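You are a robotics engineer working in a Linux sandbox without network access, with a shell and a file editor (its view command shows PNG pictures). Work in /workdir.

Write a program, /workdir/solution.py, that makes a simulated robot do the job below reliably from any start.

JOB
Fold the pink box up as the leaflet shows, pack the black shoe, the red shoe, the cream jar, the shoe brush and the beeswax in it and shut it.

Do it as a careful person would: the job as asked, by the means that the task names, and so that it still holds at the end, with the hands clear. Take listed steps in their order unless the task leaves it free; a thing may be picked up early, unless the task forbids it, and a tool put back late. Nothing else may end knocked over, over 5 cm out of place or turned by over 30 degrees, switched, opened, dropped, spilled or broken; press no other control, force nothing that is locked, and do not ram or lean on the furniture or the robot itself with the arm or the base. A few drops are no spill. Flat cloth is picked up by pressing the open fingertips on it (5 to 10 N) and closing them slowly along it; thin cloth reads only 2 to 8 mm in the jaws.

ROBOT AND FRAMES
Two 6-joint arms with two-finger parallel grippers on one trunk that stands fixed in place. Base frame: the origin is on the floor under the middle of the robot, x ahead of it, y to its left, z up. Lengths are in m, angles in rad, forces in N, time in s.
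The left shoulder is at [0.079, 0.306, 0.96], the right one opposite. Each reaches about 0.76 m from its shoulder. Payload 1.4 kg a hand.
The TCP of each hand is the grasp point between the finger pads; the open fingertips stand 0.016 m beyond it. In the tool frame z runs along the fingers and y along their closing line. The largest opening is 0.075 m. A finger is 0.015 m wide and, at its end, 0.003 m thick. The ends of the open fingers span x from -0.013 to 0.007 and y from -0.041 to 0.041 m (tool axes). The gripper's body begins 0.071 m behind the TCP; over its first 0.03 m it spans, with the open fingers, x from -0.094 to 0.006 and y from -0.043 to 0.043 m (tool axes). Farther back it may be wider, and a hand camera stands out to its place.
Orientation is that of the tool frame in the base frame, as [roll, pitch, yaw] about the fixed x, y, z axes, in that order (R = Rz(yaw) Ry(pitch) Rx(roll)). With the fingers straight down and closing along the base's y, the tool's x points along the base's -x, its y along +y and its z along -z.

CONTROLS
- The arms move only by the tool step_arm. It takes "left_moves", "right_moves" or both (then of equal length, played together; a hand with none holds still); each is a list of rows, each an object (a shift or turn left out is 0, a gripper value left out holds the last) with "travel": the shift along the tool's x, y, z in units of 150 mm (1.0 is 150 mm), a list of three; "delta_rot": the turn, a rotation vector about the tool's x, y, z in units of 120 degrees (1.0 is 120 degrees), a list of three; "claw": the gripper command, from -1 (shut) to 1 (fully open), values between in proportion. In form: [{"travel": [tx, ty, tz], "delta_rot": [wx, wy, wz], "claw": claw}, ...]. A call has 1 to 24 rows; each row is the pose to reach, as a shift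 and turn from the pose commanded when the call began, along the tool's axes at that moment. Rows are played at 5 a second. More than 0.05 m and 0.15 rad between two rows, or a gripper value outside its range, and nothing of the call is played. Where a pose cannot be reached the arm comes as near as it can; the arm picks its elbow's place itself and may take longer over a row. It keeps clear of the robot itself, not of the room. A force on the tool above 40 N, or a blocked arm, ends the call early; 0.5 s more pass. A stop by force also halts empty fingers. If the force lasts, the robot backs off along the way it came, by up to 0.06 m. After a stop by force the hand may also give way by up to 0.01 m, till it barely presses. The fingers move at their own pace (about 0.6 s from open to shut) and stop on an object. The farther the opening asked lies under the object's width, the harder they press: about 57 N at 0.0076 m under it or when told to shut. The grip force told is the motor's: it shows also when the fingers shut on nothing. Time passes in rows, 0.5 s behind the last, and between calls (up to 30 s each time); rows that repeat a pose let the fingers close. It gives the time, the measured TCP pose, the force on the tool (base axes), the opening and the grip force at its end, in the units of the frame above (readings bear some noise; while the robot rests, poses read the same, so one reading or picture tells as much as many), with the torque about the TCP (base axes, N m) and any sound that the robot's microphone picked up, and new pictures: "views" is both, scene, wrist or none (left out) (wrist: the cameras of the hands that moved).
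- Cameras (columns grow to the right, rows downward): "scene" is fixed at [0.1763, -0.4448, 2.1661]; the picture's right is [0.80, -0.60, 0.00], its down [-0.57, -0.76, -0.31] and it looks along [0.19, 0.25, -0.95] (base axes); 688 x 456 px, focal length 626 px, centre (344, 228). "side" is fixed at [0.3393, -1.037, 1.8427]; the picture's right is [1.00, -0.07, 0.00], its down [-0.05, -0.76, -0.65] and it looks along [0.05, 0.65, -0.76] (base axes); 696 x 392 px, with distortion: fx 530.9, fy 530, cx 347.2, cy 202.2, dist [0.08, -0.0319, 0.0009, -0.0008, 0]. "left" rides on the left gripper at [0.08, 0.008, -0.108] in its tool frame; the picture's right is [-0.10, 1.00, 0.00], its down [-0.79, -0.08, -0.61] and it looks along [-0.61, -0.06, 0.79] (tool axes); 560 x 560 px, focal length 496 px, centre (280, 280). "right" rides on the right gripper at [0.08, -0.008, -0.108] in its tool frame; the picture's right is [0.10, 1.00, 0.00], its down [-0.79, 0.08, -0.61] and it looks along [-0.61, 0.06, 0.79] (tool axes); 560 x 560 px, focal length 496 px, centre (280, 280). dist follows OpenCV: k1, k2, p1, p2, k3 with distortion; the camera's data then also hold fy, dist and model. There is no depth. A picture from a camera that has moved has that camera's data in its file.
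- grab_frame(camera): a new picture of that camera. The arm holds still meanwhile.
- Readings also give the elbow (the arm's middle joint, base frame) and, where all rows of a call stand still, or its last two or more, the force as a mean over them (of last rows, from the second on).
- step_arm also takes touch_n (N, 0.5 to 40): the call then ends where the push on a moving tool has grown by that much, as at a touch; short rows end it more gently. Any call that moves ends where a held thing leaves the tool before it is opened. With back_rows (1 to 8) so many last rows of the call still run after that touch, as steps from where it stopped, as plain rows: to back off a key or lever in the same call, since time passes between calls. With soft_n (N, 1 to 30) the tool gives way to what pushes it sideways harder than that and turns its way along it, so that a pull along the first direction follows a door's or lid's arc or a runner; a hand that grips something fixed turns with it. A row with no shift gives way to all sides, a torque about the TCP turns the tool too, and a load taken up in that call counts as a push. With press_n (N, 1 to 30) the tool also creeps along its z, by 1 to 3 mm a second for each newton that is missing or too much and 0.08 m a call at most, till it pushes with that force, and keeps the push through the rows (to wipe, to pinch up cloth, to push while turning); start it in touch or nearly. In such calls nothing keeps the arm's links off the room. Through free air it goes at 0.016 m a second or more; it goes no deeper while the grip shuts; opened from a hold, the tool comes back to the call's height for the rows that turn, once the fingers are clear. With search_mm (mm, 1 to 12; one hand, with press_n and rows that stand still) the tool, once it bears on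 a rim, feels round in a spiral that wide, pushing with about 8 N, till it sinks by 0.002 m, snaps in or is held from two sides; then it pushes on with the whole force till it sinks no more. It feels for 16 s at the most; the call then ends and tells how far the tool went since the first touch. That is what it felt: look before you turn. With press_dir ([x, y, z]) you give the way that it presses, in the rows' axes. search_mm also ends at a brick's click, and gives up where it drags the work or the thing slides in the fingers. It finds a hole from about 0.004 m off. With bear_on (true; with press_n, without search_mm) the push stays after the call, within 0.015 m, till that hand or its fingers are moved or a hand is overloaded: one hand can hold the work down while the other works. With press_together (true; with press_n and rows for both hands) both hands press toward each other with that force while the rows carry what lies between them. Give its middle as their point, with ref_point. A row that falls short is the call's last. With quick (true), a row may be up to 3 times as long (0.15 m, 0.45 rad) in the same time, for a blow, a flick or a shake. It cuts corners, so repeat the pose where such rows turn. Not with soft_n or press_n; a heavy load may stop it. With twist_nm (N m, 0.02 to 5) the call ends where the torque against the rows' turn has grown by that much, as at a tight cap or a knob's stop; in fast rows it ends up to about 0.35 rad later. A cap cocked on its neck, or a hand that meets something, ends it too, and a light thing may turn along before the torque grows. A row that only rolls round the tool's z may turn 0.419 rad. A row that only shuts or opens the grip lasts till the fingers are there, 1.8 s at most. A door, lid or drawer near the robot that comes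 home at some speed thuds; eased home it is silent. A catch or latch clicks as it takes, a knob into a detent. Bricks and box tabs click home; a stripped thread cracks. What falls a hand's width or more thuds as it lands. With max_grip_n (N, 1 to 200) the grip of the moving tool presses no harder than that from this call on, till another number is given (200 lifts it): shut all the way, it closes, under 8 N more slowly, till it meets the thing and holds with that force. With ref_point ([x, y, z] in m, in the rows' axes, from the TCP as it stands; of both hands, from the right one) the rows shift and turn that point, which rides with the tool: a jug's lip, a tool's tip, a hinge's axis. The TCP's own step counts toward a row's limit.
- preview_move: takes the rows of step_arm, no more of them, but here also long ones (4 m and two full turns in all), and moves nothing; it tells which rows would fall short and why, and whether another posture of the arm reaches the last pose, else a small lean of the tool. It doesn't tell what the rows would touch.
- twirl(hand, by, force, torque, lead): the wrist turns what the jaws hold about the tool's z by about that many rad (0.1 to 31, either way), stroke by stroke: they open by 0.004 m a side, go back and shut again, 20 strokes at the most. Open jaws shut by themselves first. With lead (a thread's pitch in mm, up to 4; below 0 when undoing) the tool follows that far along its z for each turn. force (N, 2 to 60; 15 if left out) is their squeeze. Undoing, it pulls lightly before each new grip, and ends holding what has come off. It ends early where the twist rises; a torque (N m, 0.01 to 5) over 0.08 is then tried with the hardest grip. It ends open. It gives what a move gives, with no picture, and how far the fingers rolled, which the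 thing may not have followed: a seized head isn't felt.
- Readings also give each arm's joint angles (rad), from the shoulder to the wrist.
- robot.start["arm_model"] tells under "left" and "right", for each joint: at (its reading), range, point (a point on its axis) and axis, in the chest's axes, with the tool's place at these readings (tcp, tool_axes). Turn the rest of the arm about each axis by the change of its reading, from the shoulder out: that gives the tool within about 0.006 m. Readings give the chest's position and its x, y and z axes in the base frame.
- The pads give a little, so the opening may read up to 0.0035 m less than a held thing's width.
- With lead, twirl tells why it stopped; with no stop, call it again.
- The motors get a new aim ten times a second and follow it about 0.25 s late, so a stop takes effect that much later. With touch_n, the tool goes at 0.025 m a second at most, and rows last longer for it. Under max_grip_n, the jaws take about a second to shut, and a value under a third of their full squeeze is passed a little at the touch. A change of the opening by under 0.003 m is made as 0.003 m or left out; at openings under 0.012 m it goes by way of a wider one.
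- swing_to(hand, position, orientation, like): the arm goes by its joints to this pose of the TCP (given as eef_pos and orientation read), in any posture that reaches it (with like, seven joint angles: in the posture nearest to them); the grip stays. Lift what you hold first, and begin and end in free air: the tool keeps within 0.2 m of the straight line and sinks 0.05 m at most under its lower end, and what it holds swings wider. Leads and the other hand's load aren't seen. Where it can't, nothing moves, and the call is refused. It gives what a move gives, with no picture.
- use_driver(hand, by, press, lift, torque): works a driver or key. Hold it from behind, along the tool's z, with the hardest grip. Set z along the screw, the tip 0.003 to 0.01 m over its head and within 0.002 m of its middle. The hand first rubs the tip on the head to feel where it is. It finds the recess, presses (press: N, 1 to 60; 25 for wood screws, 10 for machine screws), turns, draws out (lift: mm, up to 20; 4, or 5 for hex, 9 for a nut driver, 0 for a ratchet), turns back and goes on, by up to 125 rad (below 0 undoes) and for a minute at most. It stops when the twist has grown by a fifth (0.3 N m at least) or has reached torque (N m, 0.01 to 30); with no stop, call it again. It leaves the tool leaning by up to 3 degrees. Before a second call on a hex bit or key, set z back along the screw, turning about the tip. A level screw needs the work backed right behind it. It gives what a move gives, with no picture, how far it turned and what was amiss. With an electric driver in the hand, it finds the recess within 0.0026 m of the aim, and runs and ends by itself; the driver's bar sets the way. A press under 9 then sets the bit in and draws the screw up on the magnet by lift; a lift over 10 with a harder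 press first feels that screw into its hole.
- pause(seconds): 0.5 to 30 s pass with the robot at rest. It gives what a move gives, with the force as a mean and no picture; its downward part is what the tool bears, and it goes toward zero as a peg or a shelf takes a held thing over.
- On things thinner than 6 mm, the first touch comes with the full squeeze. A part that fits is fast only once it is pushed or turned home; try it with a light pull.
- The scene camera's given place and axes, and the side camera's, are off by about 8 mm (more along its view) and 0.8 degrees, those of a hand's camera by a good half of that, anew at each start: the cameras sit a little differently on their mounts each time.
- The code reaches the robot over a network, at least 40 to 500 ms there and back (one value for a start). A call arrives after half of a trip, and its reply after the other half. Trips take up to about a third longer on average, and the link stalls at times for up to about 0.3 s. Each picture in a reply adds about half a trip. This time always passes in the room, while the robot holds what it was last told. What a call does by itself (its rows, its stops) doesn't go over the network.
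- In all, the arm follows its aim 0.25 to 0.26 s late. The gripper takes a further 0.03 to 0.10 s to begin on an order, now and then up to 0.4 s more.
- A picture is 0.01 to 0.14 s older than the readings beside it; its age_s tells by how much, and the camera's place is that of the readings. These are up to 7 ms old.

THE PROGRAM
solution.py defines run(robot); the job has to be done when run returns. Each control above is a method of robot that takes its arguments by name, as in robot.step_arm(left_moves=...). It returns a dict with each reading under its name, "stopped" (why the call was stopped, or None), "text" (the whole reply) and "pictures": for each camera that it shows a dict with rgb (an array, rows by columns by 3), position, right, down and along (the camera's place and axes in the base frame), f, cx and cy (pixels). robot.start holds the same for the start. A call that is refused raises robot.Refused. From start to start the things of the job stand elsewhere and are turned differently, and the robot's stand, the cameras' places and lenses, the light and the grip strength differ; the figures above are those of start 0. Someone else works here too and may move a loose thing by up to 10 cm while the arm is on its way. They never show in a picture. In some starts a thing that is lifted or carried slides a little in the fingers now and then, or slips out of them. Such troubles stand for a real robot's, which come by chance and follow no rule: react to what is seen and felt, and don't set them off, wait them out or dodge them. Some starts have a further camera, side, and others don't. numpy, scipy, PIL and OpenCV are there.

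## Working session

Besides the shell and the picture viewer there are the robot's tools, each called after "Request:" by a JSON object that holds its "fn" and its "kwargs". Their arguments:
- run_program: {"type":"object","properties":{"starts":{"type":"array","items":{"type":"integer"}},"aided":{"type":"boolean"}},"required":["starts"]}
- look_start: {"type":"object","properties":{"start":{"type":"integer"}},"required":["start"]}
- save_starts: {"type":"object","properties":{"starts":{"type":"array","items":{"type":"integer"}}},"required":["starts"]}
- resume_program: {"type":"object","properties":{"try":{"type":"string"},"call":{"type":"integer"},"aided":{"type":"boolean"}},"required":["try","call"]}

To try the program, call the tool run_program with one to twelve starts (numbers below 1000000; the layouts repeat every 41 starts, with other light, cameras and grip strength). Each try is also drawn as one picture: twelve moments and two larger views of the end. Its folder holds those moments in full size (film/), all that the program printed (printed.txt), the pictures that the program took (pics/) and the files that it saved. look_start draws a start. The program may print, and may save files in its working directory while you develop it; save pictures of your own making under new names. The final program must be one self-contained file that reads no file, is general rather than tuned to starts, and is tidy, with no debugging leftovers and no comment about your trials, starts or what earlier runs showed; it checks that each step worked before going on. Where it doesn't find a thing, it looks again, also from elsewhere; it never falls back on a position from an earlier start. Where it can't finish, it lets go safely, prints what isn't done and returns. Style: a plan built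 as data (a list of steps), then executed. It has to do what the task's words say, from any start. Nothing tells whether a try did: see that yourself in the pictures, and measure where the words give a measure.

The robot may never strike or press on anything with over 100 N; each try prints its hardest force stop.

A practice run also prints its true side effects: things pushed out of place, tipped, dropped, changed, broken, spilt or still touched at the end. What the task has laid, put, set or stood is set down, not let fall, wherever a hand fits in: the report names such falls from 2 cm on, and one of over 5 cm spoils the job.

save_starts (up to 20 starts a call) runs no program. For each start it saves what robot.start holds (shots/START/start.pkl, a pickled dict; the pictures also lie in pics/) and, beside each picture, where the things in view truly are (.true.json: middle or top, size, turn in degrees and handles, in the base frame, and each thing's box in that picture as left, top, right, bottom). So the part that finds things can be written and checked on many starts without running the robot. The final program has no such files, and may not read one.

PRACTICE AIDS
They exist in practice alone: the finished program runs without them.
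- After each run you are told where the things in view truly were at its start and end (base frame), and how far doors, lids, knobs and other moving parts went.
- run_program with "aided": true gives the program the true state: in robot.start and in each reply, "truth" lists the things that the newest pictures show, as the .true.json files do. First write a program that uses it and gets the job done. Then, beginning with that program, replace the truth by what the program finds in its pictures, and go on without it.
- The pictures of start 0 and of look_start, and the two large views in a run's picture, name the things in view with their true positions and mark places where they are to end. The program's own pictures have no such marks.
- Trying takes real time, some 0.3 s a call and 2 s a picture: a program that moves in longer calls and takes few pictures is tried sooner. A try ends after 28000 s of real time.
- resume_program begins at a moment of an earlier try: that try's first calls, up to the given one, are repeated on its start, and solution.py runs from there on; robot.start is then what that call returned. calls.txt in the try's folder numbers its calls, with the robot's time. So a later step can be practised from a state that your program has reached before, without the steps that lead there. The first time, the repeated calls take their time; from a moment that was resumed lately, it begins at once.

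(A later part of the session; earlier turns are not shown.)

```bash
cd /workdir; python3 - <<'E'
import re
s=open('src/d_see.py').read()
s=s.replace('''    JITTER = np.arange(47, 53)
''','''    STAND = {"left": np.arange(47, 52), "right": np.arange(52, 57)}
    JITTER = np.arange(57, 63)
    JITTER_SPREAD = [0.7, 0.7, 0.7, 0.12, 0.12, 0.12]
''')
s=s.replace('''                  + [0.7, 0.7, 0.7, 0.12, 0.12, 0.12])''','''                  + [8, 5, 4, 0.5, 0.7] * 2 + self.JITTER_SPREAD)''')
s=s.replace("self._reset(self.JITTER, 0.0, [0.7, 0.7, 0.7, 0.12, 0.12, 0.12])","self._reset(self.JITTER, 0.0, self.JITTER_SPREAD)")
s=s.replace('''    def box(self, state=None):''','''    def stand(self, hand, state=None):
        """The small pose by which an arm as a whole stands off its nominal place."""
        foot = shift(60, 300 * SIDE[hand], 960)
        return foot @ nudge(np.r_[(self.state if state is None else state)[self.STAND[hand]], 0]) @ inverse(foot)

    def box(self, state=None):''')
s=s.replace('''            pose = forward(view.camera, view.joints + np.radians(state[self.OFFSETS[view.camera]])) @ pose''','''            joints = view.joints + np.radians(state[self.OFFSETS[view.camera]])
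            pose = self.stand(view.camera, state) @ forward(view.camera, joints) @ pose''')
s=s.replace('''        active = np.r_[self.BOX, loose, self.OFFSETS.get(view.camera, []), self.MOUNT[view.camera], self.JITTER].astype(int)
''','''        active = np.r_[self.BOX, loose, self.OFFSETS.get(view.camera, []), self.STAND.get(view.camera, []),
                       self.MOUNT[view.camera], self.JITTER].astype(int)
''')
open('src/d_see.py','w').write(s)
s=open('src/c_arm.py').read()
s=s.replace('''        return forward(self.hand, self.bent_joints() + self.cell.world.offsets(self.hand))''','''        world = self.cell.world
        return world.stand(self.hand) @ forward(self.hand, self.bent_joints() + world.offsets(self.hand))''')
s=s.replace("q, margin = solve(self.hand, pose.tool)","q, margin = solve(self.hand, inverse(self.cell.world.stand(self.hand)) @ pose.tool)")
open('src/c_arm.py','w').write(s)
E
sed -i "s/print(h,'%.2f'%sh,w.state\[:3\],w.state\[w.OFFSETS\[h\]\],w.state\[w.MOUNT\[h\]\],'%.1fs'%(time.time()-t))/if sh<0.95 or x is V[13] or x is V[27]: print(h,'%.2f'%sh,w.state[:3],w.state[w.OFFSETS[h]],w.state[w.STAND[h]],w.state[w.MOUNT[h]])/" off1.py; python3 off1.py
```

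```text
{'name': 'pink box inside', 'top': [0.369, -0.077, 0.743], 'size': [0.216, 0.101], 'yaw': -2.0}
[382. -66.   0.] 0.33098363876342773
[382. -70.  -2.]
0.9658119658119658 [379.92 -76.24  -2.18] 0.3820075988769531
fingers True [ 3.19 -3.05 -8.51  0.1   0.18  0.44]
left 0.88 [380.04 -70.46  -2.13] [-0.09 -0.41  0.23 -2.71  1.71  3.94] [-0.25 -1.26  2.21  0.07 -0.19] [ 2.98 -3.11 -8.45  0.08  0.26  0.45]
left 1.01 [380.11 -70.41  -2.13] [-0.09 -0.39  0.22 -2.71  1.69  3.94] [-0.27 -1.26  2.29  0.09 -0.2 ] [ 2.97 -3.15 -8.46  0.06  0.27  0.45]
fingers True [-0.77  1.   -3.48  0.24  0.03 -0.18]
right 0.93 [374.53 -75.02  -2.46] [-0.07 -0.21 -0.1   0.21 -1.89  1.99] [6.16 3.48 1.32 0.33 0.24] [ 0.07  1.17 -3.57  0.31 -0.28 -0.14]
right 0.92 [373.14 -75.3   -2.63] [ 0.17 -0.42  0.29  0.07 -1.73  2.47] [6.89 2.77 1.83 0.16 0.11] [-0.01  1.22 -3.64  0.32 -0.25 -0.13]
right 1.01 [373.38 -75.39  -2.6 ] [ 0.09 -0.52  0.17  0.24 -1.71  2.36] [6.77 3.05 1.24 0.14 0.16] [-0.    1.23 -3.59  0.34 -0.26 -0.13]
[5.05 4.23 0.48 0.48 0.23 0.3  0.34 0.09 0.22 0.39 0.19 0.3  0.06 0.12 0.13]
{'name': 'pink box inside', 'top': [0.387, -0.031, 0.743], 'size': [0.216, 0.101], 'yaw': 83.0}
[366. -18.  80.] 0.3958272933959961
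[374. -18.  82.]
0.946969696969697 [375.22 -20.48  82.76] 0.44679784774780273
fingers True [-2.24 -2.23 -5.89 -0.24 -0.19 -0.24]
left 0.75 [378.14 -30.52  82.66] [ 0.18 -0.18  0.1   1.06 -1.1   1.35] [-1.52  1.71  0.51 -0.05 -0.06] [-2.19 -2.26 -5.89 -0.26 -0.21 -0.23]
left 0.98 [376.72 -29.78  82.66] [ 0.16  0.3  -0.05  1.73 -1.08  1.08] [-0.74  1.58 -2.4  -0.07 -0.77] [-1.66 -3.13 -5.83 -0.64 -0.4  -0.18]
fingers True [  1.61   0.44 -15.09   0.05  -0.06  -0.29]
right 0.89 [373.85 -30.04  82.49] [-0.23  0.44 -0.01  3.81  0.56  1.35] [ 3.38 -0.7  -4.09 -0.22 -1.01] [  1.36   0.18 -14.87  -0.03   0.03  -0.33]
right 0.99 [373.87 -29.98  82.5 ] [-0.23  0.44  0.    3.79  0.56  1.35] [ 3.4  -0.72 -4.05 -0.22 -1.01] [  1.35   0.19 -14.86  -0.02   0.03  -0.34]
[5.04 4.24 0.48 0.48 0.35 0.32 0.34 0.11 0.23 0.42 0.21 0.3  0.07 0.14 0.13]
```

```bash
cd /workdir; cat > src/e_start.py <<'E'
# ---------------------------------------------------------------- finding the blank and calibrating the arms

EYE = np.array([80.0, 0, -108.0])               # a hand camera's place in the tool
GAZE = unit([-0.39, 0, 0.92])                   # the middle of the part of its picture that the fingers leave free


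def upright(hand, point, lean=0.0, tilt=0.0, roll=0.0):
    """The tool's turn over a point: leaning out from the arm's foot, tilted sideways and rolled."""
    return rz(bearing(point[0] - 60, point[1] - 300 * SIDE[hand])) @ ry(-lean) @ rx(tilt) @ rz(roll) @ DOWN


def aimed(turn, target, distance):
    """The tool pose with the given turn whose camera looks at the target."""
    return shift(*(np.asarray(target) - apply(turn, EYE + GAZE * distance))) @ turn


def park(cell, *hands):
    for hand in hands or HANDS:
        arm, place = cell.arms[hand], (200, 560 * SIDE[hand], 990)
        if np.linalg.norm(arm.goal.tool[:3, 3] - place) > 30 or arm.goal.gap < OPEN - 3:
            arm.swing(Pose(shift(*place) @ upright(hand, place), OPEN))


def find_blank(cell):
    world = cell.world
    view = cell.look("scene")
    world.state[world.BOX] = 420, -120, 0
    state = world.search_box(view, 240, 180, grain=16)
    state = world.search_box(view, 20, 8, state, grain=4)
    world.state[world.BOX] = state[world.BOX]
    return world.see_box(view, state, (4, 3, 2, 2)) > 0.6


def calibration_views(cell, hand, count):
    """Poses as unlike each other as can be from which the hand's camera sees the blank's rim."""
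    arm, box, random = cell.arms[hand], cell.world.box(), np.random.default_rng(0)
    corners = apply(box, [(x, y, 0) for x in (-135, 135) for y in (-125, 110, 230)])
    poses = []
    for _ in range(1500):
        target = corners[random.integers(len(corners))]
        turn = upright(hand, target, *random.uniform((-10, -35, -100), (35, 35, 100)))
        pose = Pose(aimed(turn, target, random.uniform(250, 330)), OPEN)
        x, y, z = pose.tool[:3, 3]
        lowest = min(z, apply(pose.tool, EYE)[2])
        if 250 < x < 500 and y * SIDE[hand] > -130 and lowest > TABLE + 110 and arm.margin(pose) > 0.15:
            poses.append(pose)
    joints = np.array([arm.plan(pose)[0] for pose in poses]) * (2, 2, 2, 1.5, 1.5, 0.7)
    chosen = [np.linalg.norm(joints - joints.mean(0), axis=1).argmin()]
    while len(chosen) < count:
        chosen.append(np.linalg.norm(joints[:, None] - joints[chosen], axis=2).min(1).argmax())
    return [poses[i] for i in chosen]


def calibrate(cell, hand, wanted=7):
    """Learn where an arm's fingers truly are from pictures of them and of the flat blank."""
    arm, world = cell.arms[hand], cell.world
    fingers, matched = False, 0
    for pose in calibration_views(cell, hand, 2 * wanted):
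        try:
            arm.swing(pose)
        except cell.robot.Refused:
            continue
        view = cell.look(hand)
        fingers = fingers or world.see_fingers(view)
        if matched < 2:
            matched += world.see_box(view, world.search_box(view, 48, 8), (30, 20, 14, 8, 5, 3, 3)) > 0.6
        else:
            matched += world.see_box(view) > 0.6
        if fingers and matched >= wanted:
            break
    park(cell, hand)
    return fingers and matched >= wanted


E
cat > dev.py <<'E'
import pickle, base64, sys
np.set_printoptions(precision=1, suppress=True, linewidth=200)
SHORT = {'pink box '+k: v for k, v in {'left side':'SL','right side':'SR','left front ear':'FL','right front ear':'FR','left back ear':'BL','right back ear':'BR','front wall':'FW','wall top':'WT','inner wall':'IW','back wall':'BW','lid':'LID','left lid wing':'WL','right lid wing':'WR','lid flap':'FLAP'}.items()}
class DEV: truth = {}; seen = []; calls = 0; cell = None; resume = None; views = []
def _take(r):
    if r.get('truth'): DEV.seen = [t['name'] for t in r['truth']]
    for t in r.get('truth') or []: DEV.truth[t['name']] = t
_call = Cell.call
def _devcall(s, name, **a):
    DEV.calls += 1; DEV.cell = s
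    try: r = _call(s, name, **a)
    except s.robot.Refused as e: print('  REFUSED', name, str(e)[:200]); raise
    _take(r)
    for l in r['text'].split('\n'):
        if name != 'preview_move' and not l.startswith(('left_', 'right_', 'time', 'chest', 'taken', 'stops so far', 'left joints allow', 'right joints allow')) and l.strip(): print('  !!', l[:200])
    return r
Cell.call = _devcall
_look = Cell.look
def _devlook(s, camera):
    v = _look(s, camera); w = s.world
    pickle.dump(dict(camera=camera, focal=v.focal, centre=v.centre, mount=v.mount, joints=getattr(v, 'joints', None), gap=getattr(v, 'gap', None), state=w.state, cov=w.covariance, truth=dict(DEV.truth), seen=DEV.seen, call=DEV.calls, rgb=v.raw), open('view_%03d.pkl' % DEV.calls, 'wb'))
    return v
Cell.look = _devlook
_vinit = View.__init__
def _devview(s, camera, picture, arm=None): _vinit(s, camera, picture, arm); s.raw = picture['rgb']
View.__init__ = _devview
def now(name):
    k = 'pink box '+name.replace(' wing', ' lid wing'); return DEV.truth[k]['now'] if k in DEV.seen else np.nan
def hinges(): return ' '.join('%s%.0f' % (v, DEV.truth[k]['now']) for k, v in SHORT.items() if k in DEV.seen and abs(DEV.truth[k]['now']) > 0.5)
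def truebox():
    b = DEV.truth.get('pink box'); return '%.0f %.0f z%.0f yaw%.0f t%s' % (*np.array(b['centre'])*1000, b['yaw'], b['tilt']) if b else ''
def checkpoint(cell, name):
    d = dict(world=cell.world.__dict__, arms={h: {k: (v.__dict__ if k == 'goal' else v) for k, v in a.__dict__.items() if k != 'cell'} for h, a in cell.arms.items()}, calls=DEV.calls, truth=DEV.truth, extra={k: v for k, v in cell.__dict__.items() if k not in ('robot', 'readings', 'world', 'arms')})
    pickle.dump(d, open('ck_%s.pkl' % name, 'wb')); print('CHECKPOINT', name, 'call', DEV.calls, 't%.0f' % cell.readings['time'])
def begin(robot):
    _take(robot.start); cell = Cell(robot)
    if DEV.resume:
        d = pickle.loads(base64.b64decode(DEV.resume)); cell.world.__dict__.update(d['world']); DEV.calls = d['calls']; DEV.truth = {**d['truth'], **DEV.truth}; cell.__dict__.update(d['extra'])
        for h, a in d['arms'].items():
            g = Pose(None); g.__dict__.update(a['goal']); cell.arms[h].__dict__.update(a, goal=g)
    return cell
E
cat > mk.sh <<'E'
#!/bin/bash
# ./mk.sh X.py [checkpoint.pkl]
cd /workdir; cat src/*.py dev.py $1 > solution.py
if [ -n "$2" ]; then echo "DEV.resume = '$(base64 -w0 $2)'" >> solution.py; python3 -c "import pickle;print('call',pickle.load(open('$2','rb'))['calls'])"; fi
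python3 -m py_compile solution.py
E
cat > x1.py <<'E'
def slide(cell, hand, goal, spot, press=6, mu=0.5):
    arm, w = cell.arms[hand], cell.world; box = w.box()
    turn = rz(-(w.state[2]+bearing(goal[0,0],goal[1,0]))/2) @ upright(hand, apply(box, (*spot,0)))
    at = lambda b, z, f=(0,0,0): Pose(b @ shift(*spot, z+TIP) @ turn, OPEN, f)
    way = unit(apply(goal, (*spot,0))-apply(box, (*spot,0)))*mu*press
    arm.swing(at(box, 70)); arm.move(at(box, 15)); arm.settle(); arm.move(at(box, 3), at(box, 3, (0,0,-press)), step=6)
    print('down', apply(inverse(box)@arm.tool(), (0,0,TIP)), arm.force())
    arm.move(at(box, 3, way+(0,0,-press)), at(goal, 3, way+(0,0,-press)), step=10, turn=3)
    print('slid', apply(inverse(goal)@arm.tool(), (0,0,TIP)), turn_of(inverse(arm.goal.tool)@arm.tool()), arm.force(), way, truebox())
    arm.move(at(goal, 3, (0,0,-press)), at(goal, 3), at(goal, 90)); print('up', truebox())
def run(robot):
    cell = begin(robot); w = cell.world; park(cell); print(find_blank(cell), w.state[:3], truebox())
    for h in HANDS: print(calibrate(cell, h), w.state[:3], w.state[w.OFFSETS[h]], w.state[w.STAND[h]], w.state[w.MOUNT[h]])
    checkpoint(cell, 'cal')
    goal = shift(360, -90, TABLE)
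    slide(cell, 'right', goal, (-30, -20))
    park(cell); v = cell.look('scene'); w.state[:3] = 360, -90, 0; w.doubt_box(30, 10); print(w.see_box(v, w.search_box(v, 40, 20, grain=4), (4,3,2,2)), w.state[:3], truebox())
    checkpoint(cell, 'slid')
E
./mk.sh x1.py
```

```text
(no output)
```

Request:
{"fn": "run_program", "kwargs": {"starts": [21,7], "aided": true}}

```text
start 21: the program ran to its end; ended at 53 s after 44 calls; force stops 0; side effects: none; picture: runs/038_start21/film.png
truly, at the start (base frame, m): pink box middle [0.353, -0.163, 0.741], turned -4.0 degrees; black shoe middle [0.452, 0.184, 0.755], turned 130.0 degrees; pink box inside top [0.353, -0.161, 0.743], turned -4.0 degrees; red shoe middle [0.195, 0.19, 0.755], turned 11.0 degrees; cream jar middle [0.241, -0.394, 0.755], turned 174.0 degrees; shoe brush middle [0.505, -0.409, 0.753], turned 174.0 degrees; beeswax middle [0.355, -0.457, 0.751], turned -112.0 degrees; orange last forepart middle [0.276, -0.595, 0.767], turned -90.0 degrees; red last forepart middle [0.277, -0.68, 0.767], turned -90.0 degrees; pink box left lid wing middle [0.233, 0.023, 0.741], turned to 0.0 degrees (shut 90.0, open 0.0); pink box left back ear middle [0.218, -0.064, 0.741], turned to 0.0 degrees (shut 90.0, open 0.0); pink box lid middle [0.365, 0.011, 0.741], turned to -0.0 degrees (shut 90.0, open 0.0); pink box back wall middle [0.359, -0.073, 0.741], turned to -0.0 degrees (shut 90.0, open 0.0); green last forepart middle [0.276, -0.765, 0.767], turned -90.0 degrees; pink box lid flap middle [0.37, 0.091, 0.741], turned to 0.0 degrees (shut 90.0, open 0.0); pink box left side middle [0.211, -0.153, 0.741], turned to 0.0 degrees (shut 90.0, open 0.0)
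truly, at the end (base frame, m): pink box middle [0.359, -0.105, 0.741], turned -2.0 degrees; black shoe middle [0.455, 0.196, 0.755], turned 118.0 degrees; pink box inside top [0.359, -0.103, 0.743], turned -2.0 degrees; red shoe middle [0.195, 0.19, 0.755], turned 11.0 degrees; cream jar middle [0.241, -0.394, 0.755], turned 174.0 degrees; shoe brush middle [0.505, -0.409, 0.753], turned 174.0 degrees; beeswax middle [0.355, -0.457, 0.751], turned -112.0 degrees; orange last forepart middle [0.276, -0.595, 0.767], turned -90.0 degrees; red last forepart middle [0.277, -0.68, 0.767], turned -90.0 degrees; green last forepart middle [0.276, -0.765, 0.767], turned -90.0 degrees; yellow last forepart middle [0.421, -0.68, 0.767], turned -90.0 degrees; blue last forepart middle [0.421, -0.765, 0.767], turned -90.0 degrees; pink box inner wall middle [0.355, -0.242, 0.742], turned to -0.0 degrees (shut 90.0, open 0.0); pink box left front ear middle [0.215, -0.192, 0.742], turned to 0.0 degrees (shut 90.0, open 0.0); pink box wall top middle [0.356, -0.218, 0.742], turned to 0.0 degrees (shut 90.0, open 0.0)
truly, parts that move: pink box left lid wing turns from 90 (shut) to 0 (open) degrees: 0 at the start, 0 to 0 on the way, 0 at the end; pink box left back ear turns from 90 (shut) to 0 (open) degrees: 0 at the start, 0 to 0.1 on the way, 0.1 at the end; pink box lid turns from 90 (shut) to 0 (open) degrees: -0 at the start, -0 to -0 on the way, 0 at the end; pink box back wall turns from 90 (shut) to 0 (open) degrees: -0 at the start, -0 to -0 on the way, 0 at the end; pink box lid flap turns from 90 (shut) to 0 (open) degrees: 0 at the start, 0 to 0 on the way, 0 at the end; pink box left side turns from 90 (shut) to 0 (open) degrees: 0 at the start, 0 to 0.1 on the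 way, 0.1 at the end; pink box inner wall turns from 90 (shut) to 0 (open) degrees: 0 at the start, 0 to 0 on the way, -0 at the end; pink box wall top turns from 90 (shut) to 0 (open) degrees: -0 at the start, -0 to -0 on the way, 0 at the end
True [ 355.  -158.5   -3.3] 353 -163 z741 yaw-4 t0
True [ 353.6 -163.9   -3.4] [ 0.2  0.9 -0.3  0.6 -0.4 -6.7] [ 0.7  1.  -0.2  0.2 -1.3] [ 2.6 -1.2  4.6 -0.1 -0.3  0.3]
True [ 356.2 -161.    -3.5] [ 0.7  1.1  0.3 -2.4 -1.1  3.6] [-4.5 -3.7  1.4  0.  -1.9] [-2.4  1.2 -7.4 -0.4  0.5  0.5]
CHECKPOINT cal call 33 t39
down [-28.6 -20.3   4.3] [-1.5  0.9  8.4]
slid [-28.3 -20.7   4.8] [ 0.2 -0.3  0.1] [-0.1 -3.8  7.4] [0.2 3.  0. ] 359 -105 z741 yaw-2 t0
up 359 -105 z741 yaw-2 t0
0.9787234042553191 [ 362.3 -102.3   -1.5] 359 -105 z741 yaw-2 t0
CHECKPOINT slid call 44 t53

start 7: the program ran to its end; ended at 60 s after 45 calls; force stops 0; side effects: none; picture: runs/038_start7/film.png
truly, at the start (base frame, m): pink box middle [0.485, -0.169, 0.741], turned 12.0 degrees; black shoe middle [0.36, 0.208, 0.755], turned -85.0 degrees; pink box inside top [0.485, -0.168, 0.743], turned 12.0 degrees; red shoe middle [0.583, 0.215, 0.755], turned 178.0 degrees; cream jar middle [0.438, -0.402, 0.755], turned 103.0 degrees; shoe brush middle [0.62, -0.454, 0.753], turned -61.0 degrees; beeswax middle [0.522, -0.384, 0.751], turned 82.0 degrees; pink box left lid wing middle [0.319, -0.024, 0.741], turned to 0.0 degrees (shut 90.0, open 0.0); pink box left back ear middle [0.328, -0.112, 0.741], turned to 0.0 degrees (shut 90.0, open 0.0); pink box lid middle [0.449, 0.001, 0.741], turned to 0.0 degrees (shut 90.0, open 0.0); pink box lid flap middle [0.432, 0.08, 0.741], turned to 0.0 degrees (shut 90.0, open 0.0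); pink box back wall middle [0.466, -0.081, 0.741], turned to -0.0 degrees (shut 90.0, open 0.0); pink box left side middle [0.346, -0.199, 0.741], turned to 0.0 degrees (shut 90.0, open 0.0); orange last forepart middle [0.376, -0.595, 0.767], turned -90.0 degrees; red last forepart middle [0.377, -0.68, 0.767], turned -90.0 degrees; pink box right lid wing middle [0.577, 0.031, 0.741], turned to 0.0 degrees (shut 90.0, open 0.0)
truly, at the end (base frame, m): pink box middle [0.386, -0.116, 0.741], turned 3.0 degrees; black shoe middle [0.36, 0.208, 0.755], turned -85.0 degrees; pink box inside top [0.386, -0.114, 0.743], turned 3.0 degrees; red shoe middle [0.583, 0.215, 0.755], turned 178.0 degrees; cream jar middle [0.438, -0.402, 0.755], turned 103.0 degrees; shoe brush middle [0.62, -0.454, 0.753], turned -61.0 degrees; beeswax middle [0.522, -0.384, 0.751], turned 82.0 degrees; orange last forepart middle [0.376, -0.595, 0.767], turned -90.0 degrees; red last forepart middle [0.377, -0.68, 0.767], turned -90.0 degrees; green last forepart middle [0.376, -0.765, 0.767], turned -90.0 degrees; yellow last forepart middle [0.521, -0.68, 0.767], turned -90.0 degrees; pink box left front ear middle [0.249, -0.214, 0.742], turned to 0.0 degrees (shut 90.0, open 0.0); blue last forepart middle [0.521, -0.765, 0.767], turned -90.0 degrees; pink box inner wall middle [0.393, -0.253, 0.742], turned to -0.0 degrees (shut 90.0, open 0.0)
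truly, parts that move: pink box left lid wing turns from 90 (shut) to 0 (open) degrees: 0 at the start, 0 to 0.1 on the way, 0.1 at the end; pink box left back ear turns from 90 (shut) to 0 (open) degrees: 0 at the start, 0 to 0.2 on the way, 0.2 at the end; pink box lid turns from 90 (shut) to 0 (open) degrees: 0 at the start, 0 to 0 on the way, -0 at the end; pink box lid flap turns from 90 (shut) to 0 (open) degrees: 0 at the start, 0 to 0 on the way, 0 at the end; pink box back wall turns from 90 (shut) to 0 (open) degrees: -0 at the start, -0 to -0 on the way, 0 at the end; pink box left side turns from 90 (shut) to 0 (open) degrees: 0 at the start, 0 to 0.1 on the way, 0.1 at the end; pink box right lid wing turns from 90 (shut) to 0 (open) degrees: 0 at the start, 0 to 0 on the way, 0 at the end; pink box left front ear turns from 90 (shut) to 0 (open) degrees: 0 at the start, 0 to 0 on the way, 0 at the end
True [ 484.6 -167.9   11.8] 485 -169 z741 yaw12 t0
True [ 481.4 -168.    12. ] [ 0.   0.8  0.6 -0.3 -0.9  3.1] [ 1.8  0.2  3.6 -0.  -0.9] [-2.9 -1.7  5.5 -0.3 -0.  -0.1]
  REFUSED swing_to it found no way there; nothing moved
True [ 488.2 -166.6   12.2] [ 0.3  0.3  0.  -3.   0.1 -1.9] [-8.1  0.2  0.8 -0.1 -1. ] [ 3.8  2.3 -1.7  0.3 -0.  -0.1]
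CHECKPOINT cal call 34 t42
down [-30.4 -19.7   4.6] [-1.9  0.6  8.5]
slid [-26.6 -18.2   4.8] [-0.1 -0.9 -0.6] [6.2 0.2 6. ] [-2.6  1.6  0. ] 386 -116 z741 yaw3 t0
up 386 -116 z741 yaw3 t0
0.9464285714285714 [ 388.5 -113.2    2.9] 386 -116 z741 yaw3 t0
CHECKPOINT slid call 45 t60
```

```bash
cd /workdir; cat > x2.py <<'E'
THICK = 2.7
LENGTH = {"side": 41.1, "wing": 32.9, "flap": 32.5, "wall": 39.9}
class Straddle:
    """The open jaws across a crease."""
    def __init__(s, cell, name, hand, sense, along, back=6.0, pitch=0):
        s.cell, s.name, s.arm, s.sense, s.along, s.back, s.pitch = cell, name, cell.arms[hand], sense, along, back, pitch
        s.L = LENGTH[name.split()[-1]]
    def frame(s): return s.cell.world.panels()[PANELS[s.name][0]] @ CREASE[s.name]
    def at(s, tilt, gap, press=0, lift=0, claw=None, share=0, back=None, lean=0.0):
        heel = np.array([0, s.sense*(gap/2+THICK), TIP]); F = s.frame(); back = s.back if back is None else back
        tool = F @ shift(-back-THICK, s.along, CARD/2+lift) @ ry(-tilt) @ rz(90*s.sense) @ DOWN @ ry(s.pitch) @ shift(*-heel)
        a = max(tilt, 0)*lean
        return Pose(tool, gap if claw is None else claw, F[:3,:3] @ (press*sin(a), 0, -press*cos(a)), heel-(0, s.sense*share*gap, 0))
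    def show(s, tag):
        T = inverse(s.frame()) @ s.arm.tool(); g = s.arm.gap(); i, o = apply(T, (0, s.sense*g/2, TIP)), apply(T, (0, -s.sense*g/2, TIP)); F = s.frame()[:3,:3].T
        print('%s in %.1f %.1f out %.1f %.1f t%.1f g%.1f G%.0f F%.0f,%.0f M%.2f' % (tag, i[0], i[2]+1.5, o[0], o[2]+1.5, bearing(*(o-i)[::2]), g, s.arm.reading('grasp_force'), *(F@s.arm.force())[::2], (F@s.arm.reading('wrist_torque'))[1]), hinges())
def choose(cell, name, spots, **k):
    best = []
    for hand in HANDS:
        for sense in (1, -1):
            for along in spots:
                s = Straddle(cell, name, hand, sense, along, **k)
                m0 = s.arm.margin(s.at(-3, 60, 25), s.at(0, 60, lift=70))
                t = max([t for t in range(0, 46, 3) if s.arm.margin(s.at(t, 46, 25 if t <= 24 else 10)) > 0.03] or [0])
                best.append((min(m0, 0.15)*200+t-abs(along)/20 if m0 > 0.03 else -99+m0, t, m0, s))
    _, t, m0, s = max(best, key=lambda b: b[0]); print(name, s.arm.hand, s.sense, s.along, 'tilt', t, 'margin %.2f' % m0); s.most = t
    return s
def approach(s):
    cell, arm, w = s.cell, s.arm, s.cell.world
    park(cell, OTHER[arm.hand]); arm.swing(s.at(0, OPEN, lift=70)); w.doubt_box(4, 1.5); b = w.state[:3].copy()
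    print('see %.2f' % w.see_box(cell.look(arm.hand)), w.state[:3]-b)
def first(s, N=13, P=25, T=(6, 12, 18, 24), show=True):
    arm = s.arm; g = s.back+s.L; t0 = -bearing(g, CARD)
    arm.move(s.at(t0, g+6, lift=10)); arm.settle(); arm.move(s.at(t0, g+6, share=.2), s.at(t0, g+6, P, share=.2), step=8)
    if show: s.show(' down')
    arm.move(s.at(t0, g, P, claw=0, share=.15), max_grip_n=N); arm.move(arm.goal); s.show(' sq'); g = arm.gap()
    if show:
        for t in T: arm.move(s.at(t, g, P, claw=0), turn=3); s.show(' t%d' % t)
    else: arm.move(s.at(T[-1], g, P, claw=0), turn=3); s.show(' up')
    arm.move(s.at(T[-1], g+8, P/2), s.at(T[-1]/2, g+8), s.at(0, g+8, lift=10), max_grip_n=200); s.show(' rel')
def run(robot):
    cell = begin(robot)
    for name, spots in (('left side', (-30, 0, 30)), ('right side', (-30, 0, 30)), ('left wing', (-20, 0, 20)), ('right wing', (-20, 0, 20))):
        s = choose(cell, name, spots); approach(s); first(s); s.arm.move(s.at(0, OPEN, lift=90)); cell.world.set_angle(name, np.nan_to_num(now(name)), 3)
E
./mk.sh x2.py runs/038_start21/ck_slid.pkl
```

```text
call 44
```

Request:
{"fn": "resume_program", "kwargs": {"try": "038_start21", "call": 44, "aided": true}}

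```text
start 21: the program crashed; ended at 54 s after 1 calls; force stops 0; side effects: none; picture: runs/039_start21/film.png
truly, at the start (base frame, m): pink box middle [0.353, -0.163, 0.741], turned -4.0 degrees; black shoe middle [0.452, 0.184, 0.755], turned 130.0 degrees; pink box inside top [0.353, -0.161, 0.743], turned -4.0 degrees; red shoe middle [0.195, 0.19, 0.755], turned 11.0 degrees; cream jar middle [0.241, -0.394, 0.755], turned 174.0 degrees; shoe brush middle [0.505, -0.409, 0.753], turned 174.0 degrees; beeswax middle [0.355, -0.457, 0.751], turned -112.0 degrees; orange last forepart middle [0.276, -0.595, 0.767], turned -90.0 degrees; red last forepart middle [0.277, -0.68, 0.767], turned -90.0 degrees; pink box left lid wing middle [0.233, 0.023, 0.741], turned to 0.0 degrees (shut 90.0, open 0.0); pink box left back ear middle [0.218, -0.064, 0.741], turned to 0.0 degrees (shut 90.0, open 0.0); pink box lid middle [0.365, 0.011, 0.741], turned to -0.0 degrees (shut 90.0, open 0.0); pink box back wall middle [0.359, -0.073, 0.741], turned to -0.0 degrees (shut 90.0, open 0.0); green last forepart middle [0.276, -0.765, 0.767], turned -90.0 degrees; pink box lid flap middle [0.37, 0.091, 0.741], turned to 0.0 degrees (shut 90.0, open 0.0); pink box left side middle [0.211, -0.153, 0.741], turned to 0.0 degrees (shut 90.0, open 0.0)
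truly, at the end (base frame, m): pink box middle [0.359, -0.105, 0.741], turned -2.0 degrees; black shoe middle [0.455, 0.196, 0.755], turned 118.0 degrees; pink box inside top [0.359, -0.103, 0.743], turned -2.0 degrees; red shoe middle [0.195, 0.19, 0.755], turned 11.0 degrees; cream jar middle [0.241, -0.394, 0.755], turned 174.0 degrees; shoe brush middle [0.505, -0.409, 0.753], turned 174.0 degrees; beeswax middle [0.355, -0.457, 0.751], turned -112.0 degrees; orange last forepart middle [0.276, -0.595, 0.767], turned -90.0 degrees; red last forepart middle [0.277, -0.68, 0.767], turned -90.0 degrees; green last forepart middle [0.276, -0.765, 0.767], turned -90.0 degrees; yellow last forepart middle [0.421, -0.68, 0.767], turned -90.0 degrees; blue last forepart middle [0.421, -0.765, 0.767], turned -90.0 degrees; pink box inner wall middle [0.355, -0.242, 0.742], turned to -0.0 degrees (shut 90.0, open 0.0); pink box left front ear middle [0.215, -0.192, 0.742], turned to 0.0 degrees (shut 90.0, open 0.0); pink box wall top middle [0.356, -0.218, 0.742], turned to 0.0 degrees (shut 90.0, open 0.0)
truly, parts that move: pink box left lid wing turns from 90 (shut) to 0 (open) degrees: 0 at the start, 0 to 0 on the way, 0 at the end; pink box left back ear turns from 90 (shut) to 0 (open) degrees: 0 at the start, 0 to 0.1 on the way, 0.1 at the end; pink box lid turns from 90 (shut) to 0 (open) degrees: -0 at the start, -0 to -0 on the way, 0 at the end; pink box back wall turns from 90 (shut) to 0 (open) degrees: -0 at the start, -0 to -0 on the way, 0 at the end; pink box lid flap turns from 90 (shut) to 0 (open) degrees: 0 at the start, 0 to 0 on the way, 0 at the end; pink box left side turns from 90 (shut) to 0 (open) degrees: 0 at the start, 0 to 0.1 on the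 way, 0.1 at the end; pink box inner wall turns from 90 (shut) to 0 (open) degrees: 0 at the start, 0 to 0 on the way, -0 at the end; pink box wall top turns from 90 (shut) to 0 (open) degrees: -0 at the start, -0 to -0 on the way, 0 at the end
left side right -1 0 tilt 45 margin 0.74
  REFUSED swing_to it found no way there; nothing moved
Traceback (most recent call last):
  File "solution.py", line 789, in run
    s = choose(cell, name, spots); approach(s); first(s); s.arm.move(s.at(0, OPEN, lift=90)); cell.world.set_angle(name, np.nan_to_num(now(name)), 3)
                                   ~~~~~~~~^^^
  File "solution.py", line 775, in approach
    park(cell, OTHER[arm.hand]); arm.swing(s.at(0, OPEN, lift=70)); w.doubt_box(4, 1.5); b = w.state[:3].copy()
                                 ~~~~~~~~~^^^^^^^^^^^^^^^^^^^^^^^^
  File "solution.py", line 302, in swing
    self.cell.call("swing_to", hand=self.hand, position=(target[:3, 3] / 1000).tolist(),
    ~~~~~~~~~~~~~~^^^^^^^^^^^^^^^^^^^^^^^^^^^^^^^^^^^^^^^^^^^^^^^^^^^^^^^^^^^^^^^^^^^^^^
  File "solution.py", line 715, in _devcall
    try: r = _call(s, name, **a)
             ~~~~~^^^^^^^^^^^^^^
  File "solution.py", line 370, in call
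    reply = getattr(self.robot, name)(**arguments)
Refused: it found no way there; nothing moved
```

```bash
cd /workdir; cat > x3.py <<'E'
def run(robot):
    cell = begin(robot); arm = cell.arms['right']; o = inverse(forward('right', arm.command))
    for p, R in (((217,-100,830), rz(-90)@DOWN), ((217,-100,830), rz(90)@DOWN), ((217,-100,760), rz(90)@DOWN), ((150,0,800), DOWN), ((330,-100,800), DOWN), ((200,480,990), rz(70)@ry(-30)@DOWN)):
        way = o @ shift(*p) @ R
        r = robot.preview_move(right_moves=[{"travel": (way[:3,3]/150).tolist(), "delta_rot": (turn_of(way)/120).tolist()}]); print(p, solve('right', shift(*p)@R)[1], {k: v for k, v in r.items()})
E
./mk.sh x3.py runs/038_start21/ck_slid.pkl; python3 -c "
import cv2,numpy as np
a=cv2.imread('shots/21/pics/000_side.png');b=cv2.imread('shots/21/pics/000_scene.png');print(a.shape,b.shape);h=400
cv2.imwrite('v/a.png',np.hstack([cv2.resize(x,(x.shape[1]*h//x.shape[0],h)) for x in (a,b)]))"
```

```text
call 44
(392, 696, 3) (456, 688, 3)
```

Request:
{"fn": "resume_program", "kwargs": {"try": "038_start21", "call": 44}}

```text
start 21: the program ran to its end; ended at 54 s after 6 calls; force stops 0; side effects: none; picture: runs/040_start21/film.png
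truly, at the start (base frame, m): pink box middle [0.353, -0.163, 0.741], turned -4.0 degrees; black shoe middle [0.452, 0.184, 0.755], turned 130.0 degrees; pink box inside top [0.353, -0.161, 0.743], turned -4.0 degrees; red shoe middle [0.195, 0.19, 0.755], turned 11.0 degrees; cream jar middle [0.241, -0.394, 0.755], turned 174.0 degrees; shoe brush middle [0.505, -0.409, 0.753], turned 174.0 degrees; beeswax middle [0.355, -0.457, 0.751], turned -112.0 degrees; orange last forepart middle [0.276, -0.595, 0.767], turned -90.0 degrees; red last forepart middle [0.277, -0.68, 0.767], turned -90.0 degrees; pink box left lid wing middle [0.233, 0.023, 0.741], turned to 0.0 degrees (shut 90.0, open 0.0); pink box left back ear middle [0.218, -0.064, 0.741], turned to 0.0 degrees (shut 90.0, open 0.0); pink box lid middle [0.365, 0.011, 0.741], turned to -0.0 degrees (shut 90.0, open 0.0); pink box back wall middle [0.359, -0.073, 0.741], turned to -0.0 degrees (shut 90.0, open 0.0); green last forepart middle [0.276, -0.765, 0.767], turned -90.0 degrees; pink box lid flap middle [0.37, 0.091, 0.741], turned to 0.0 degrees (shut 90.0, open 0.0); pink box left side middle [0.211, -0.153, 0.741], turned to 0.0 degrees (shut 90.0, open 0.0)
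truly, at the end (base frame, m): pink box middle [0.359, -0.105, 0.741], turned -2.0 degrees; black shoe middle [0.455, 0.196, 0.755], turned 118.0 degrees; pink box inside top [0.359, -0.103, 0.743], turned -2.0 degrees; red shoe middle [0.195, 0.19, 0.755], turned 11.0 degrees; cream jar middle [0.241, -0.394, 0.755], turned 174.0 degrees; shoe brush middle [0.505, -0.409, 0.753], turned 174.0 degrees; beeswax middle [0.355, -0.457, 0.751], turned -112.0 degrees; orange last forepart middle [0.276, -0.595, 0.767], turned -90.0 degrees; red last forepart middle [0.277, -0.68, 0.767], turned -90.0 degrees; green last forepart middle [0.276, -0.765, 0.767], turned -90.0 degrees; yellow last forepart middle [0.421, -0.68, 0.767], turned -90.0 degrees; blue last forepart middle [0.421, -0.765, 0.767], turned -90.0 degrees; pink box inner wall middle [0.355, -0.242, 0.742], turned to -0.0 degrees (shut 90.0, open 0.0); pink box left front ear middle [0.215, -0.192, 0.742], turned to 0.0 degrees (shut 90.0, open 0.0); pink box wall top middle [0.356, -0.218, 0.742], turned to 0.0 degrees (shut 90.0, open 0.0)
truly, parts that move: pink box left lid wing turns from 90 (shut) to 0 (open) degrees: 0 at the start, 0 to 0 on the way, 0 at the end; pink box left back ear turns from 90 (shut) to 0 (open) degrees: 0 at the start, 0 to 0 on the way, 0 at the end; pink box lid turns from 90 (shut) to 0 (open) degrees: -0 at the start, -0 to -0 on the way, -0 at the end; pink box back wall turns from 90 (shut) to 0 (open) degrees: -0 at the start, -0 to -0 on the way, -0 at the end; pink box lid flap turns from 90 (shut) to 0 (open) degrees: 0 at the start, 0 to 0 on the way, 0 at the end; pink box left side turns from 90 (shut) to 0 (open) degrees: 0 at the start, 0 to 0 on the way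, 0 at the end; pink box inner wall turns from 90 (shut) to 0 (open) degrees: -0 at the start, -0 to -0 on the way, -0 at the end; pink box left front ear turns from 90 (shut) to 0 (open) degrees: 0 at the start, 0 to 0 on the way, 0 at the end
(217, -100, 830) -0.29399961288376986 {'stopped': None, 'text': 'right hand would fall short: row 1 (row 1: joint 6 at its end (1 is at the shoulder); short by 0.061 m and 0.07 rad; no clear posture reaches the last pose from here; it does with the tool turned by [0.367, 0.367, 0.0] rad about the base axes)', 'right hand would fall short': 'row 1 (row 1: joint 6 at its end (1 is at the shoulder); short by 0.061 m and 0.07 rad; no clear posture reaches the last pose from here; it does with the tool turned by [0.367, 0.367, 0.0] rad about the base axes)', 'pictures': {}}
(217, -100, 830) 0.8210430494152681 {'stopped': None, 'text': 'every row is in reach', 'every row is in reach': '', 'pictures': {}}
(217, -100, 760) 0.7863161177738174 {'stopped': None, 'text': "right hand would fall short: row 1 (row 1: the arm would meet the robot's body; short by 0.121 m and 0.611 rad; no clear posture reaches the last pose from here; it does with the tool turned by [0.0, 0.262, 0.0] rad about the base axes)", 'right hand would fall short': "row 1 (row 1: the arm would meet the robot's body; short by 0.121 m and 0.611 rad; no clear posture reaches the last pose from here; it does with the tool turned by [0.0, 0.262, 0.0] rad about the base axes)", 'pictures': {}}
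(150, 0, 800) 0.8848406763550684 {'stopped': None, 'text': "right hand would fall short: row 1 (row 1: the arm would meet the robot's body; short by 0.358 m and 0.628 rad; no clear posture reaches the last pose from here)", 'right hand would fall short': "row 1 (row 1: the arm would meet the robot's body; short by 0.358 m and 0.628 rad; no clear posture reaches the last pose from here)", 'pictures': {}}
(330, -100, 800) 0.7999764723889915 {'stopped': None, 'text': 'every row is in reach', 'every row is in reach': '', 'pictures': {}}
(200, 480, 990) -2.2671308459630324 {'stopped': None, 'text': 'right hand would fall short: row 1 (row 1: joint 4 at its end (1 is at the shoulder); short by 0.279 m and 0.611 rad; no clear posture reaches the last pose from here)', 'right hand would fall short': 'row 1 (row 1: joint 4 at its end (1 is at the shoulder); short by 0.279 m and 0.611 rad; no clear posture reaches the last pose from here)', 'pictures': {}}
```

View /workdir/v/a.png

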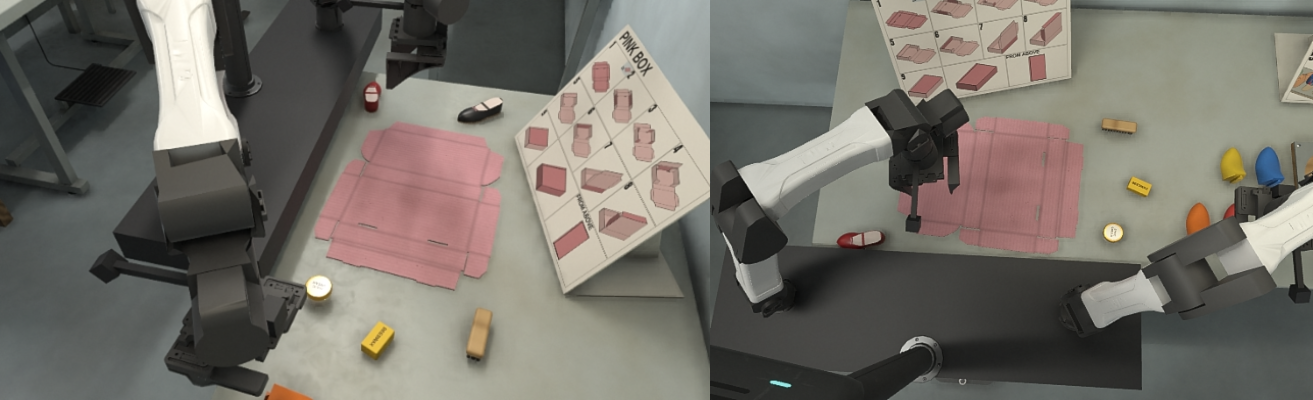

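```bash
cd /workdir; cat > x3.py <<'E'
def run(robot):
    cell = begin(robot); arm = cell.arms['right']; L = cell.arms['left']; rng = np.random.default_rng(0); D = []
    def probe(T, kind):
        way = inverse(forward('right', arm.command)) @ T
        t = robot.preview_move(right_moves=[{"travel": (way[:3,3]/150).tolist(), "delta_rot": (turn_of(way)/120).tolist()}])['text']
        D.append((kind, solve('right', T)[0], L.command.copy(), t))
    def rand(h, p, tilt):
        while True:
            T = shift(*p()); T = T @ upright(h, T[:3,3], rng.uniform(-tilt*.6, tilt), rng.uniform(-tilt, tilt), rng.uniform(-115, 115))
            if solve(h, T)[1] > 0.05: return T
    arm.swing(Pose(shift(380, -330, 950) @ DOWN))
    for i in range(500): probe(rand('right', lambda: rng.uniform((170,-450,745), (340,80,880)), 50), 'body')
    for k in range(10):
        while True:
            T = rand('left', lambda: rng.uniform((330,-80,860), (450,80,870)), 30)
            try: L.swing(Pose(T, (75, 0)[k % 2])); break
            except robot.Refused: pass
        for i in range(80):
            def p():
                while True:
                    d = rng.uniform((-200,-260,-30), (200,0,50))
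                    if 70 < np.linalg.norm(d) < 260 and T[0,3]+d[0] > 300: return T[:3,3]+d
            probe(rand('right', p, 40), 'arm%d' % (k % 2))
    pickle.dump(D, open('probes.pkl', 'wb'))
E
./mk.sh x3.py runs/038_start21/ck_slid.pkl
```

```text
call 44
```

Request:
{"fn": "resume_program", "kwargs": {"try": "038_start21", "call": 44}}

```text
start 21: the program ran to its end; ended at 246 s after 1320 calls; force stops 0; side effects: none; picture: runs/041_start21/film.png
truly, at the start (base frame, m): pink box middle [0.353, -0.163, 0.741], turned -4.0 degrees; black shoe middle [0.452, 0.184, 0.755], turned 130.0 degrees; pink box inside top [0.353, -0.161, 0.743], turned -4.0 degrees; red shoe middle [0.195, 0.19, 0.755], turned 11.0 degrees; cream jar middle [0.241, -0.394, 0.755], turned 174.0 degrees; shoe brush middle [0.505, -0.409, 0.753], turned 174.0 degrees; beeswax middle [0.355, -0.457, 0.751], turned -112.0 degrees; orange last forepart middle [0.276, -0.595, 0.767], turned -90.0 degrees; red last forepart middle [0.277, -0.68, 0.767], turned -90.0 degrees; pink box left lid wing middle [0.233, 0.023, 0.741], turned to 0.0 degrees (shut 90.0, open 0.0); pink box left back ear middle [0.218, -0.064, 0.741], turned to 0.0 degrees (shut 90.0, open 0.0); pink box lid middle [0.365, 0.011, 0.741], turned to -0.0 degrees (shut 90.0, open 0.0); pink box back wall middle [0.359, -0.073, 0.741], turned to -0.0 degrees (shut 90.0, open 0.0); green last forepart middle [0.276, -0.765, 0.767], turned -90.0 degrees; pink box lid flap middle [0.37, 0.091, 0.741], turned to 0.0 degrees (shut 90.0, open 0.0); pink box left side middle [0.211, -0.153, 0.741], turned to 0.0 degrees (shut 90.0, open 0.0)
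truly, at the end (base frame, m): pink box middle [0.359, -0.105, 0.741], turned -2.0 degrees; black shoe middle [0.455, 0.196, 0.755], turned 118.0 degrees; pink box inside top [0.359, -0.103, 0.743], turned -2.0 degrees; red shoe middle [0.195, 0.19, 0.755], turned 11.0 degrees; cream jar middle [0.241, -0.394, 0.755], turned 174.0 degrees; shoe brush middle [0.505, -0.409, 0.753], turned 174.0 degrees; beeswax middle [0.355, -0.457, 0.751], turned -112.0 degrees; pink box lid middle [0.365, 0.069, 0.742], turned to 0.0 degrees (shut 90.0, open 0.0); pink box back wall middle [0.362, -0.015, 0.741], turned to 0.0 degrees (shut 90.0, open 0.0); pink box right lid wing middle [0.497, 0.068, 0.742], turned to 0.0 degrees (shut 90.0, open 0.0); pink box right back ear middle [0.504, -0.02, 0.742], turned to 0.2 degrees (shut 90.0, open 0.0); pink box lid flap middle [0.367, 0.149, 0.742], turned to 0.0 degrees (shut 90.0, open 0.0); pink box right side middle [0.501, -0.109, 0.742], turned to 0.1 degrees (shut 90.0, open 0.0); pink box left lid wing middle [0.232, 0.076, 0.742], turned to 0.0 degrees (shut 90.0, open 0.0); pink box inner wall middle [0.355, -0.242, 0.742], turned to -0.0 degrees (shut 90.0, open 0.0); pink box left back ear middle [0.22, -0.012, 0.742], turned to 0.1 degrees (shut 90.0, open 0.0)
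truly, parts that move: pink box left lid wing turns from 90 (shut) to 0 (open) degrees: 0 at the start, 0 to 0 on the way, 0 at the end; pink box left back ear turns from 90 (shut) to 0 (open) degrees: 0 at the start, 0 to 0.1 on the way, 0.1 at the end; pink box lid turns from 90 (shut) to 0 (open) degrees: -0 at the start, -0 to -0 on the way, 0 at the end; pink box back wall turns from 90 (shut) to 0 (open) degrees: -0 at the start, -0 to -0 on the way, 0 at the end; pink box lid flap turns from 90 (shut) to 0 (open) degrees: 0 at the start, 0 to 0 on the way, 0 at the end; pink box left side turns from 90 (shut) to 0 (open) degrees: 0 at the start, 0 to 0.1 on the way, 0.1 at the end; pink box inner wall turns from 90 (shut) to 0 (open) degrees: -0 at the start, -0 to -0 on the way, -0 at the end; pink box left front ear turns from 90 (shut) to 0 (open) degrees: 0 at the start, 0 to 0 on the way, 0 at the end
```

```bash
cd /workdir; cat > off4.py <<'E'
import pickle,re,collections
from scipy.optimize import least_squares
exec(''.join(open('src/'+f).read() for f in ('a_geom.py',)))
np.set_printoptions(precision=0,suppress=True,linewidth=200)
D=pickle.load(open('runs/041_start21/probes.pkl','rb'))
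print(collections.Counter((k,re.sub(r'[-\d.]+|\[.*\]','',t)[:150].replace('right hand would fall short: row  (row : ','')) for k,_,_,t in D).most_common(22))
def lab(t): return 1 if 'no clear posture' in t else 0 if ('every row' in t or 'another' in t) else None
E
python3 off4.py
```

```text
[(('body', 'every row is in reach'), 326), (('arm0', 'every row is in reach'), 251), (('arm1', 'every row is in reach'), 200), (('arm1', 'the arm would meet the other arm; short by  m and  rad; no clear posture reaches the last pose from here; it '), 129), (('arm0', 'the arm would meet the other arm; short by  m and  rad; no clear posture reaches the last pose from here; it '), 111), (('body', "the arm would meet the robot's body; short by  m and  rad; no clear posture reaches the last pose from here; "), 90), (('body', "the arm would meet the robot's body; short by  m and  rad; no clear posture reaches the last pose from here)"), 84), (('arm1', 'the arm would meet the other arm; short by  m and  rad; no clear posture reaches the last pose from here)'), 56), (('arm0', 'the arm would meet the other arm; short by  m and  rad; no clear posture reaches the last pose from here)'), 24), (('arm1', 'the arm would meet the other arm; short by  m and  rad; another posture of the arm reaches the last pose)'), 15), (('arm0', 'the arm would meet the other arm; short by  m and  rad; another posture of the arm reaches the last pose)'), 14)]
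```

```bash
cd /workdir; cat > off4.py <<'E'
import pickle,re,collections
from scipy.optimize import minimize
exec(''.join(open('src/'+f).read() for f in ('a_geom.py',)))
np.set_printoptions(precision=0,suppress=True,linewidth=200)
D=pickle.load(open('runs/041_start21/probes.pkl','rb'))
y=np.array([1. if 'no clear posture' in d[3] else -1. for d in D]); body=np.array([d[0]=='body' for d in D]); gl=np.array([0 if d[0]=='arm1' else 37.5 for d in D])
FR=np.array([links('right',d[1]) for d in D]); FL=np.array([links('left',d[2]) for d in D])
# link, x,y,z,r, mirrored, follows gap
S0=[(6,0,4,8,10,1,1),(6,-14,10,-22,18,1,1),(6,-30,14,-55,24,1,1),(6,-70,25,-72,22,1,0),(6,-12,25,-72,22,1,0),(6,-44,0,-105,38,0,0),(6,-44,0,-160,38,0,0),(6,35,0,-112,16,0,0),(6,85,0,-118,24,0,0),(3,0,0,0,40,0,0),(3,37,0,0,36,0,0),(2,190,0,60,36,0,0),(2,130,0,60,36,0,0)]
P0=np.r_[np.array([s[1:5] for s in S0],float).ravel(),140,830,895,0]; SD=np.r_[np.array([(8,8*s[5]+.01,8,6) for s in S0]).ravel(),25,40,25,10]
def sph(F,P,g,hand):
    C=[];R=[]
    for s,p in zip(S0,P[:-4].reshape(-1,4)):
        for m in ((1,-1) if s[5] else (1,)):
            loc=np.tile(np.r_[p[:3]*(1,m,1),1],(len(F),1)); loc[:,1]+=m*g*s[6]; C.append(np.einsum('nij,nj->ni',F[:,s[0]],loc)[:,:3]); R.append(p[3])
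    return np.stack(C,1),np.array(R)
def dist(P,soft=2.):
    C,R=sph(FR,P,37.5,'right'); xb,z0,z1,mb=P[-4:]; d=np.zeros(len(D)); sm=lambda a:-soft*np.log(np.exp(-np.clip(a,-60,60)/soft).sum(1))
    c=C[body]; a=c[...,0]-xb; b=np.maximum(z0-c[...,2],c[...,2]-z1); d[body]=sm(np.hypot(np.maximum(a,0),np.maximum(b,0))+np.minimum(np.maximum(a,b),0)-R-mb)
    C2,_=sph(FL[~body],P,gl[~body],'left'); d[~body]=sm((np.linalg.norm(C[~body][:,:,None]-C2[:,None],axis=3)-R[:,None]-R).reshape((~body).sum(),-1)); return d
cost=lambda u:np.logaddexp(0,y*dist(P0+u*SD)/3).sum()+.5*u@u
r=minimize(cost,0*P0,method='L-BFGS-B',options=dict(maxiter=45,eps=1e-4)); P=P0+r.x*SD; print(r.fun); print(np.c_[[s[0] for s in S0],P[:-4].reshape(-1,4)],P[-4:])
d=dist(P,.3)
for m in (body,~body): print('wrong',np.sort(d[m][(y*d)[m]>0]))
E
time python3 off4.py
```

```text
261.35338699718784
[[   6.    4.    6.    2.    4.]
 [   6.  -21.   10.  -28.   10.]
 [   6.  -36.   26.  -64.    6.]
 [   6.  -92.   33.  -75.    7.]
 [   6.   -3.   17.  -84.   13.]
 [   6.  -29.   -0. -110.   27.]
 [   6.  -34.    0. -163.   33.]
 [   6.   36.   -0. -123.    4.]
 [   6.   84.   -0. -130.   10.]
 [   3.   58.    0.   49.   48.]
 [   3.   30.    0.    4.   44.]
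 [   2.  209.    0.   66.   46.]
 [   2.  130.    0.   60.   37.]] [151. 780. 859.  14.]
wrong [-22. -22. -17.  -7.  -5.  -4.  -4.  -1.  -1.  -1.  -1.  -1.  -0.   0.   0.   0.   1.   2.   2.   3.   4.   4.   4.   6.  11.  21.  42.  52.]
wrong [-6. -5. -3. -2. -1. -1. -1. -1. -0. -0.  0.  1.  1.  1.  2.  2.  3.  3.  3.  4.  4.  7.  7. 15. 52.]
real	0m38.431s
user	0m35.532s
sys	0m7.034s
```

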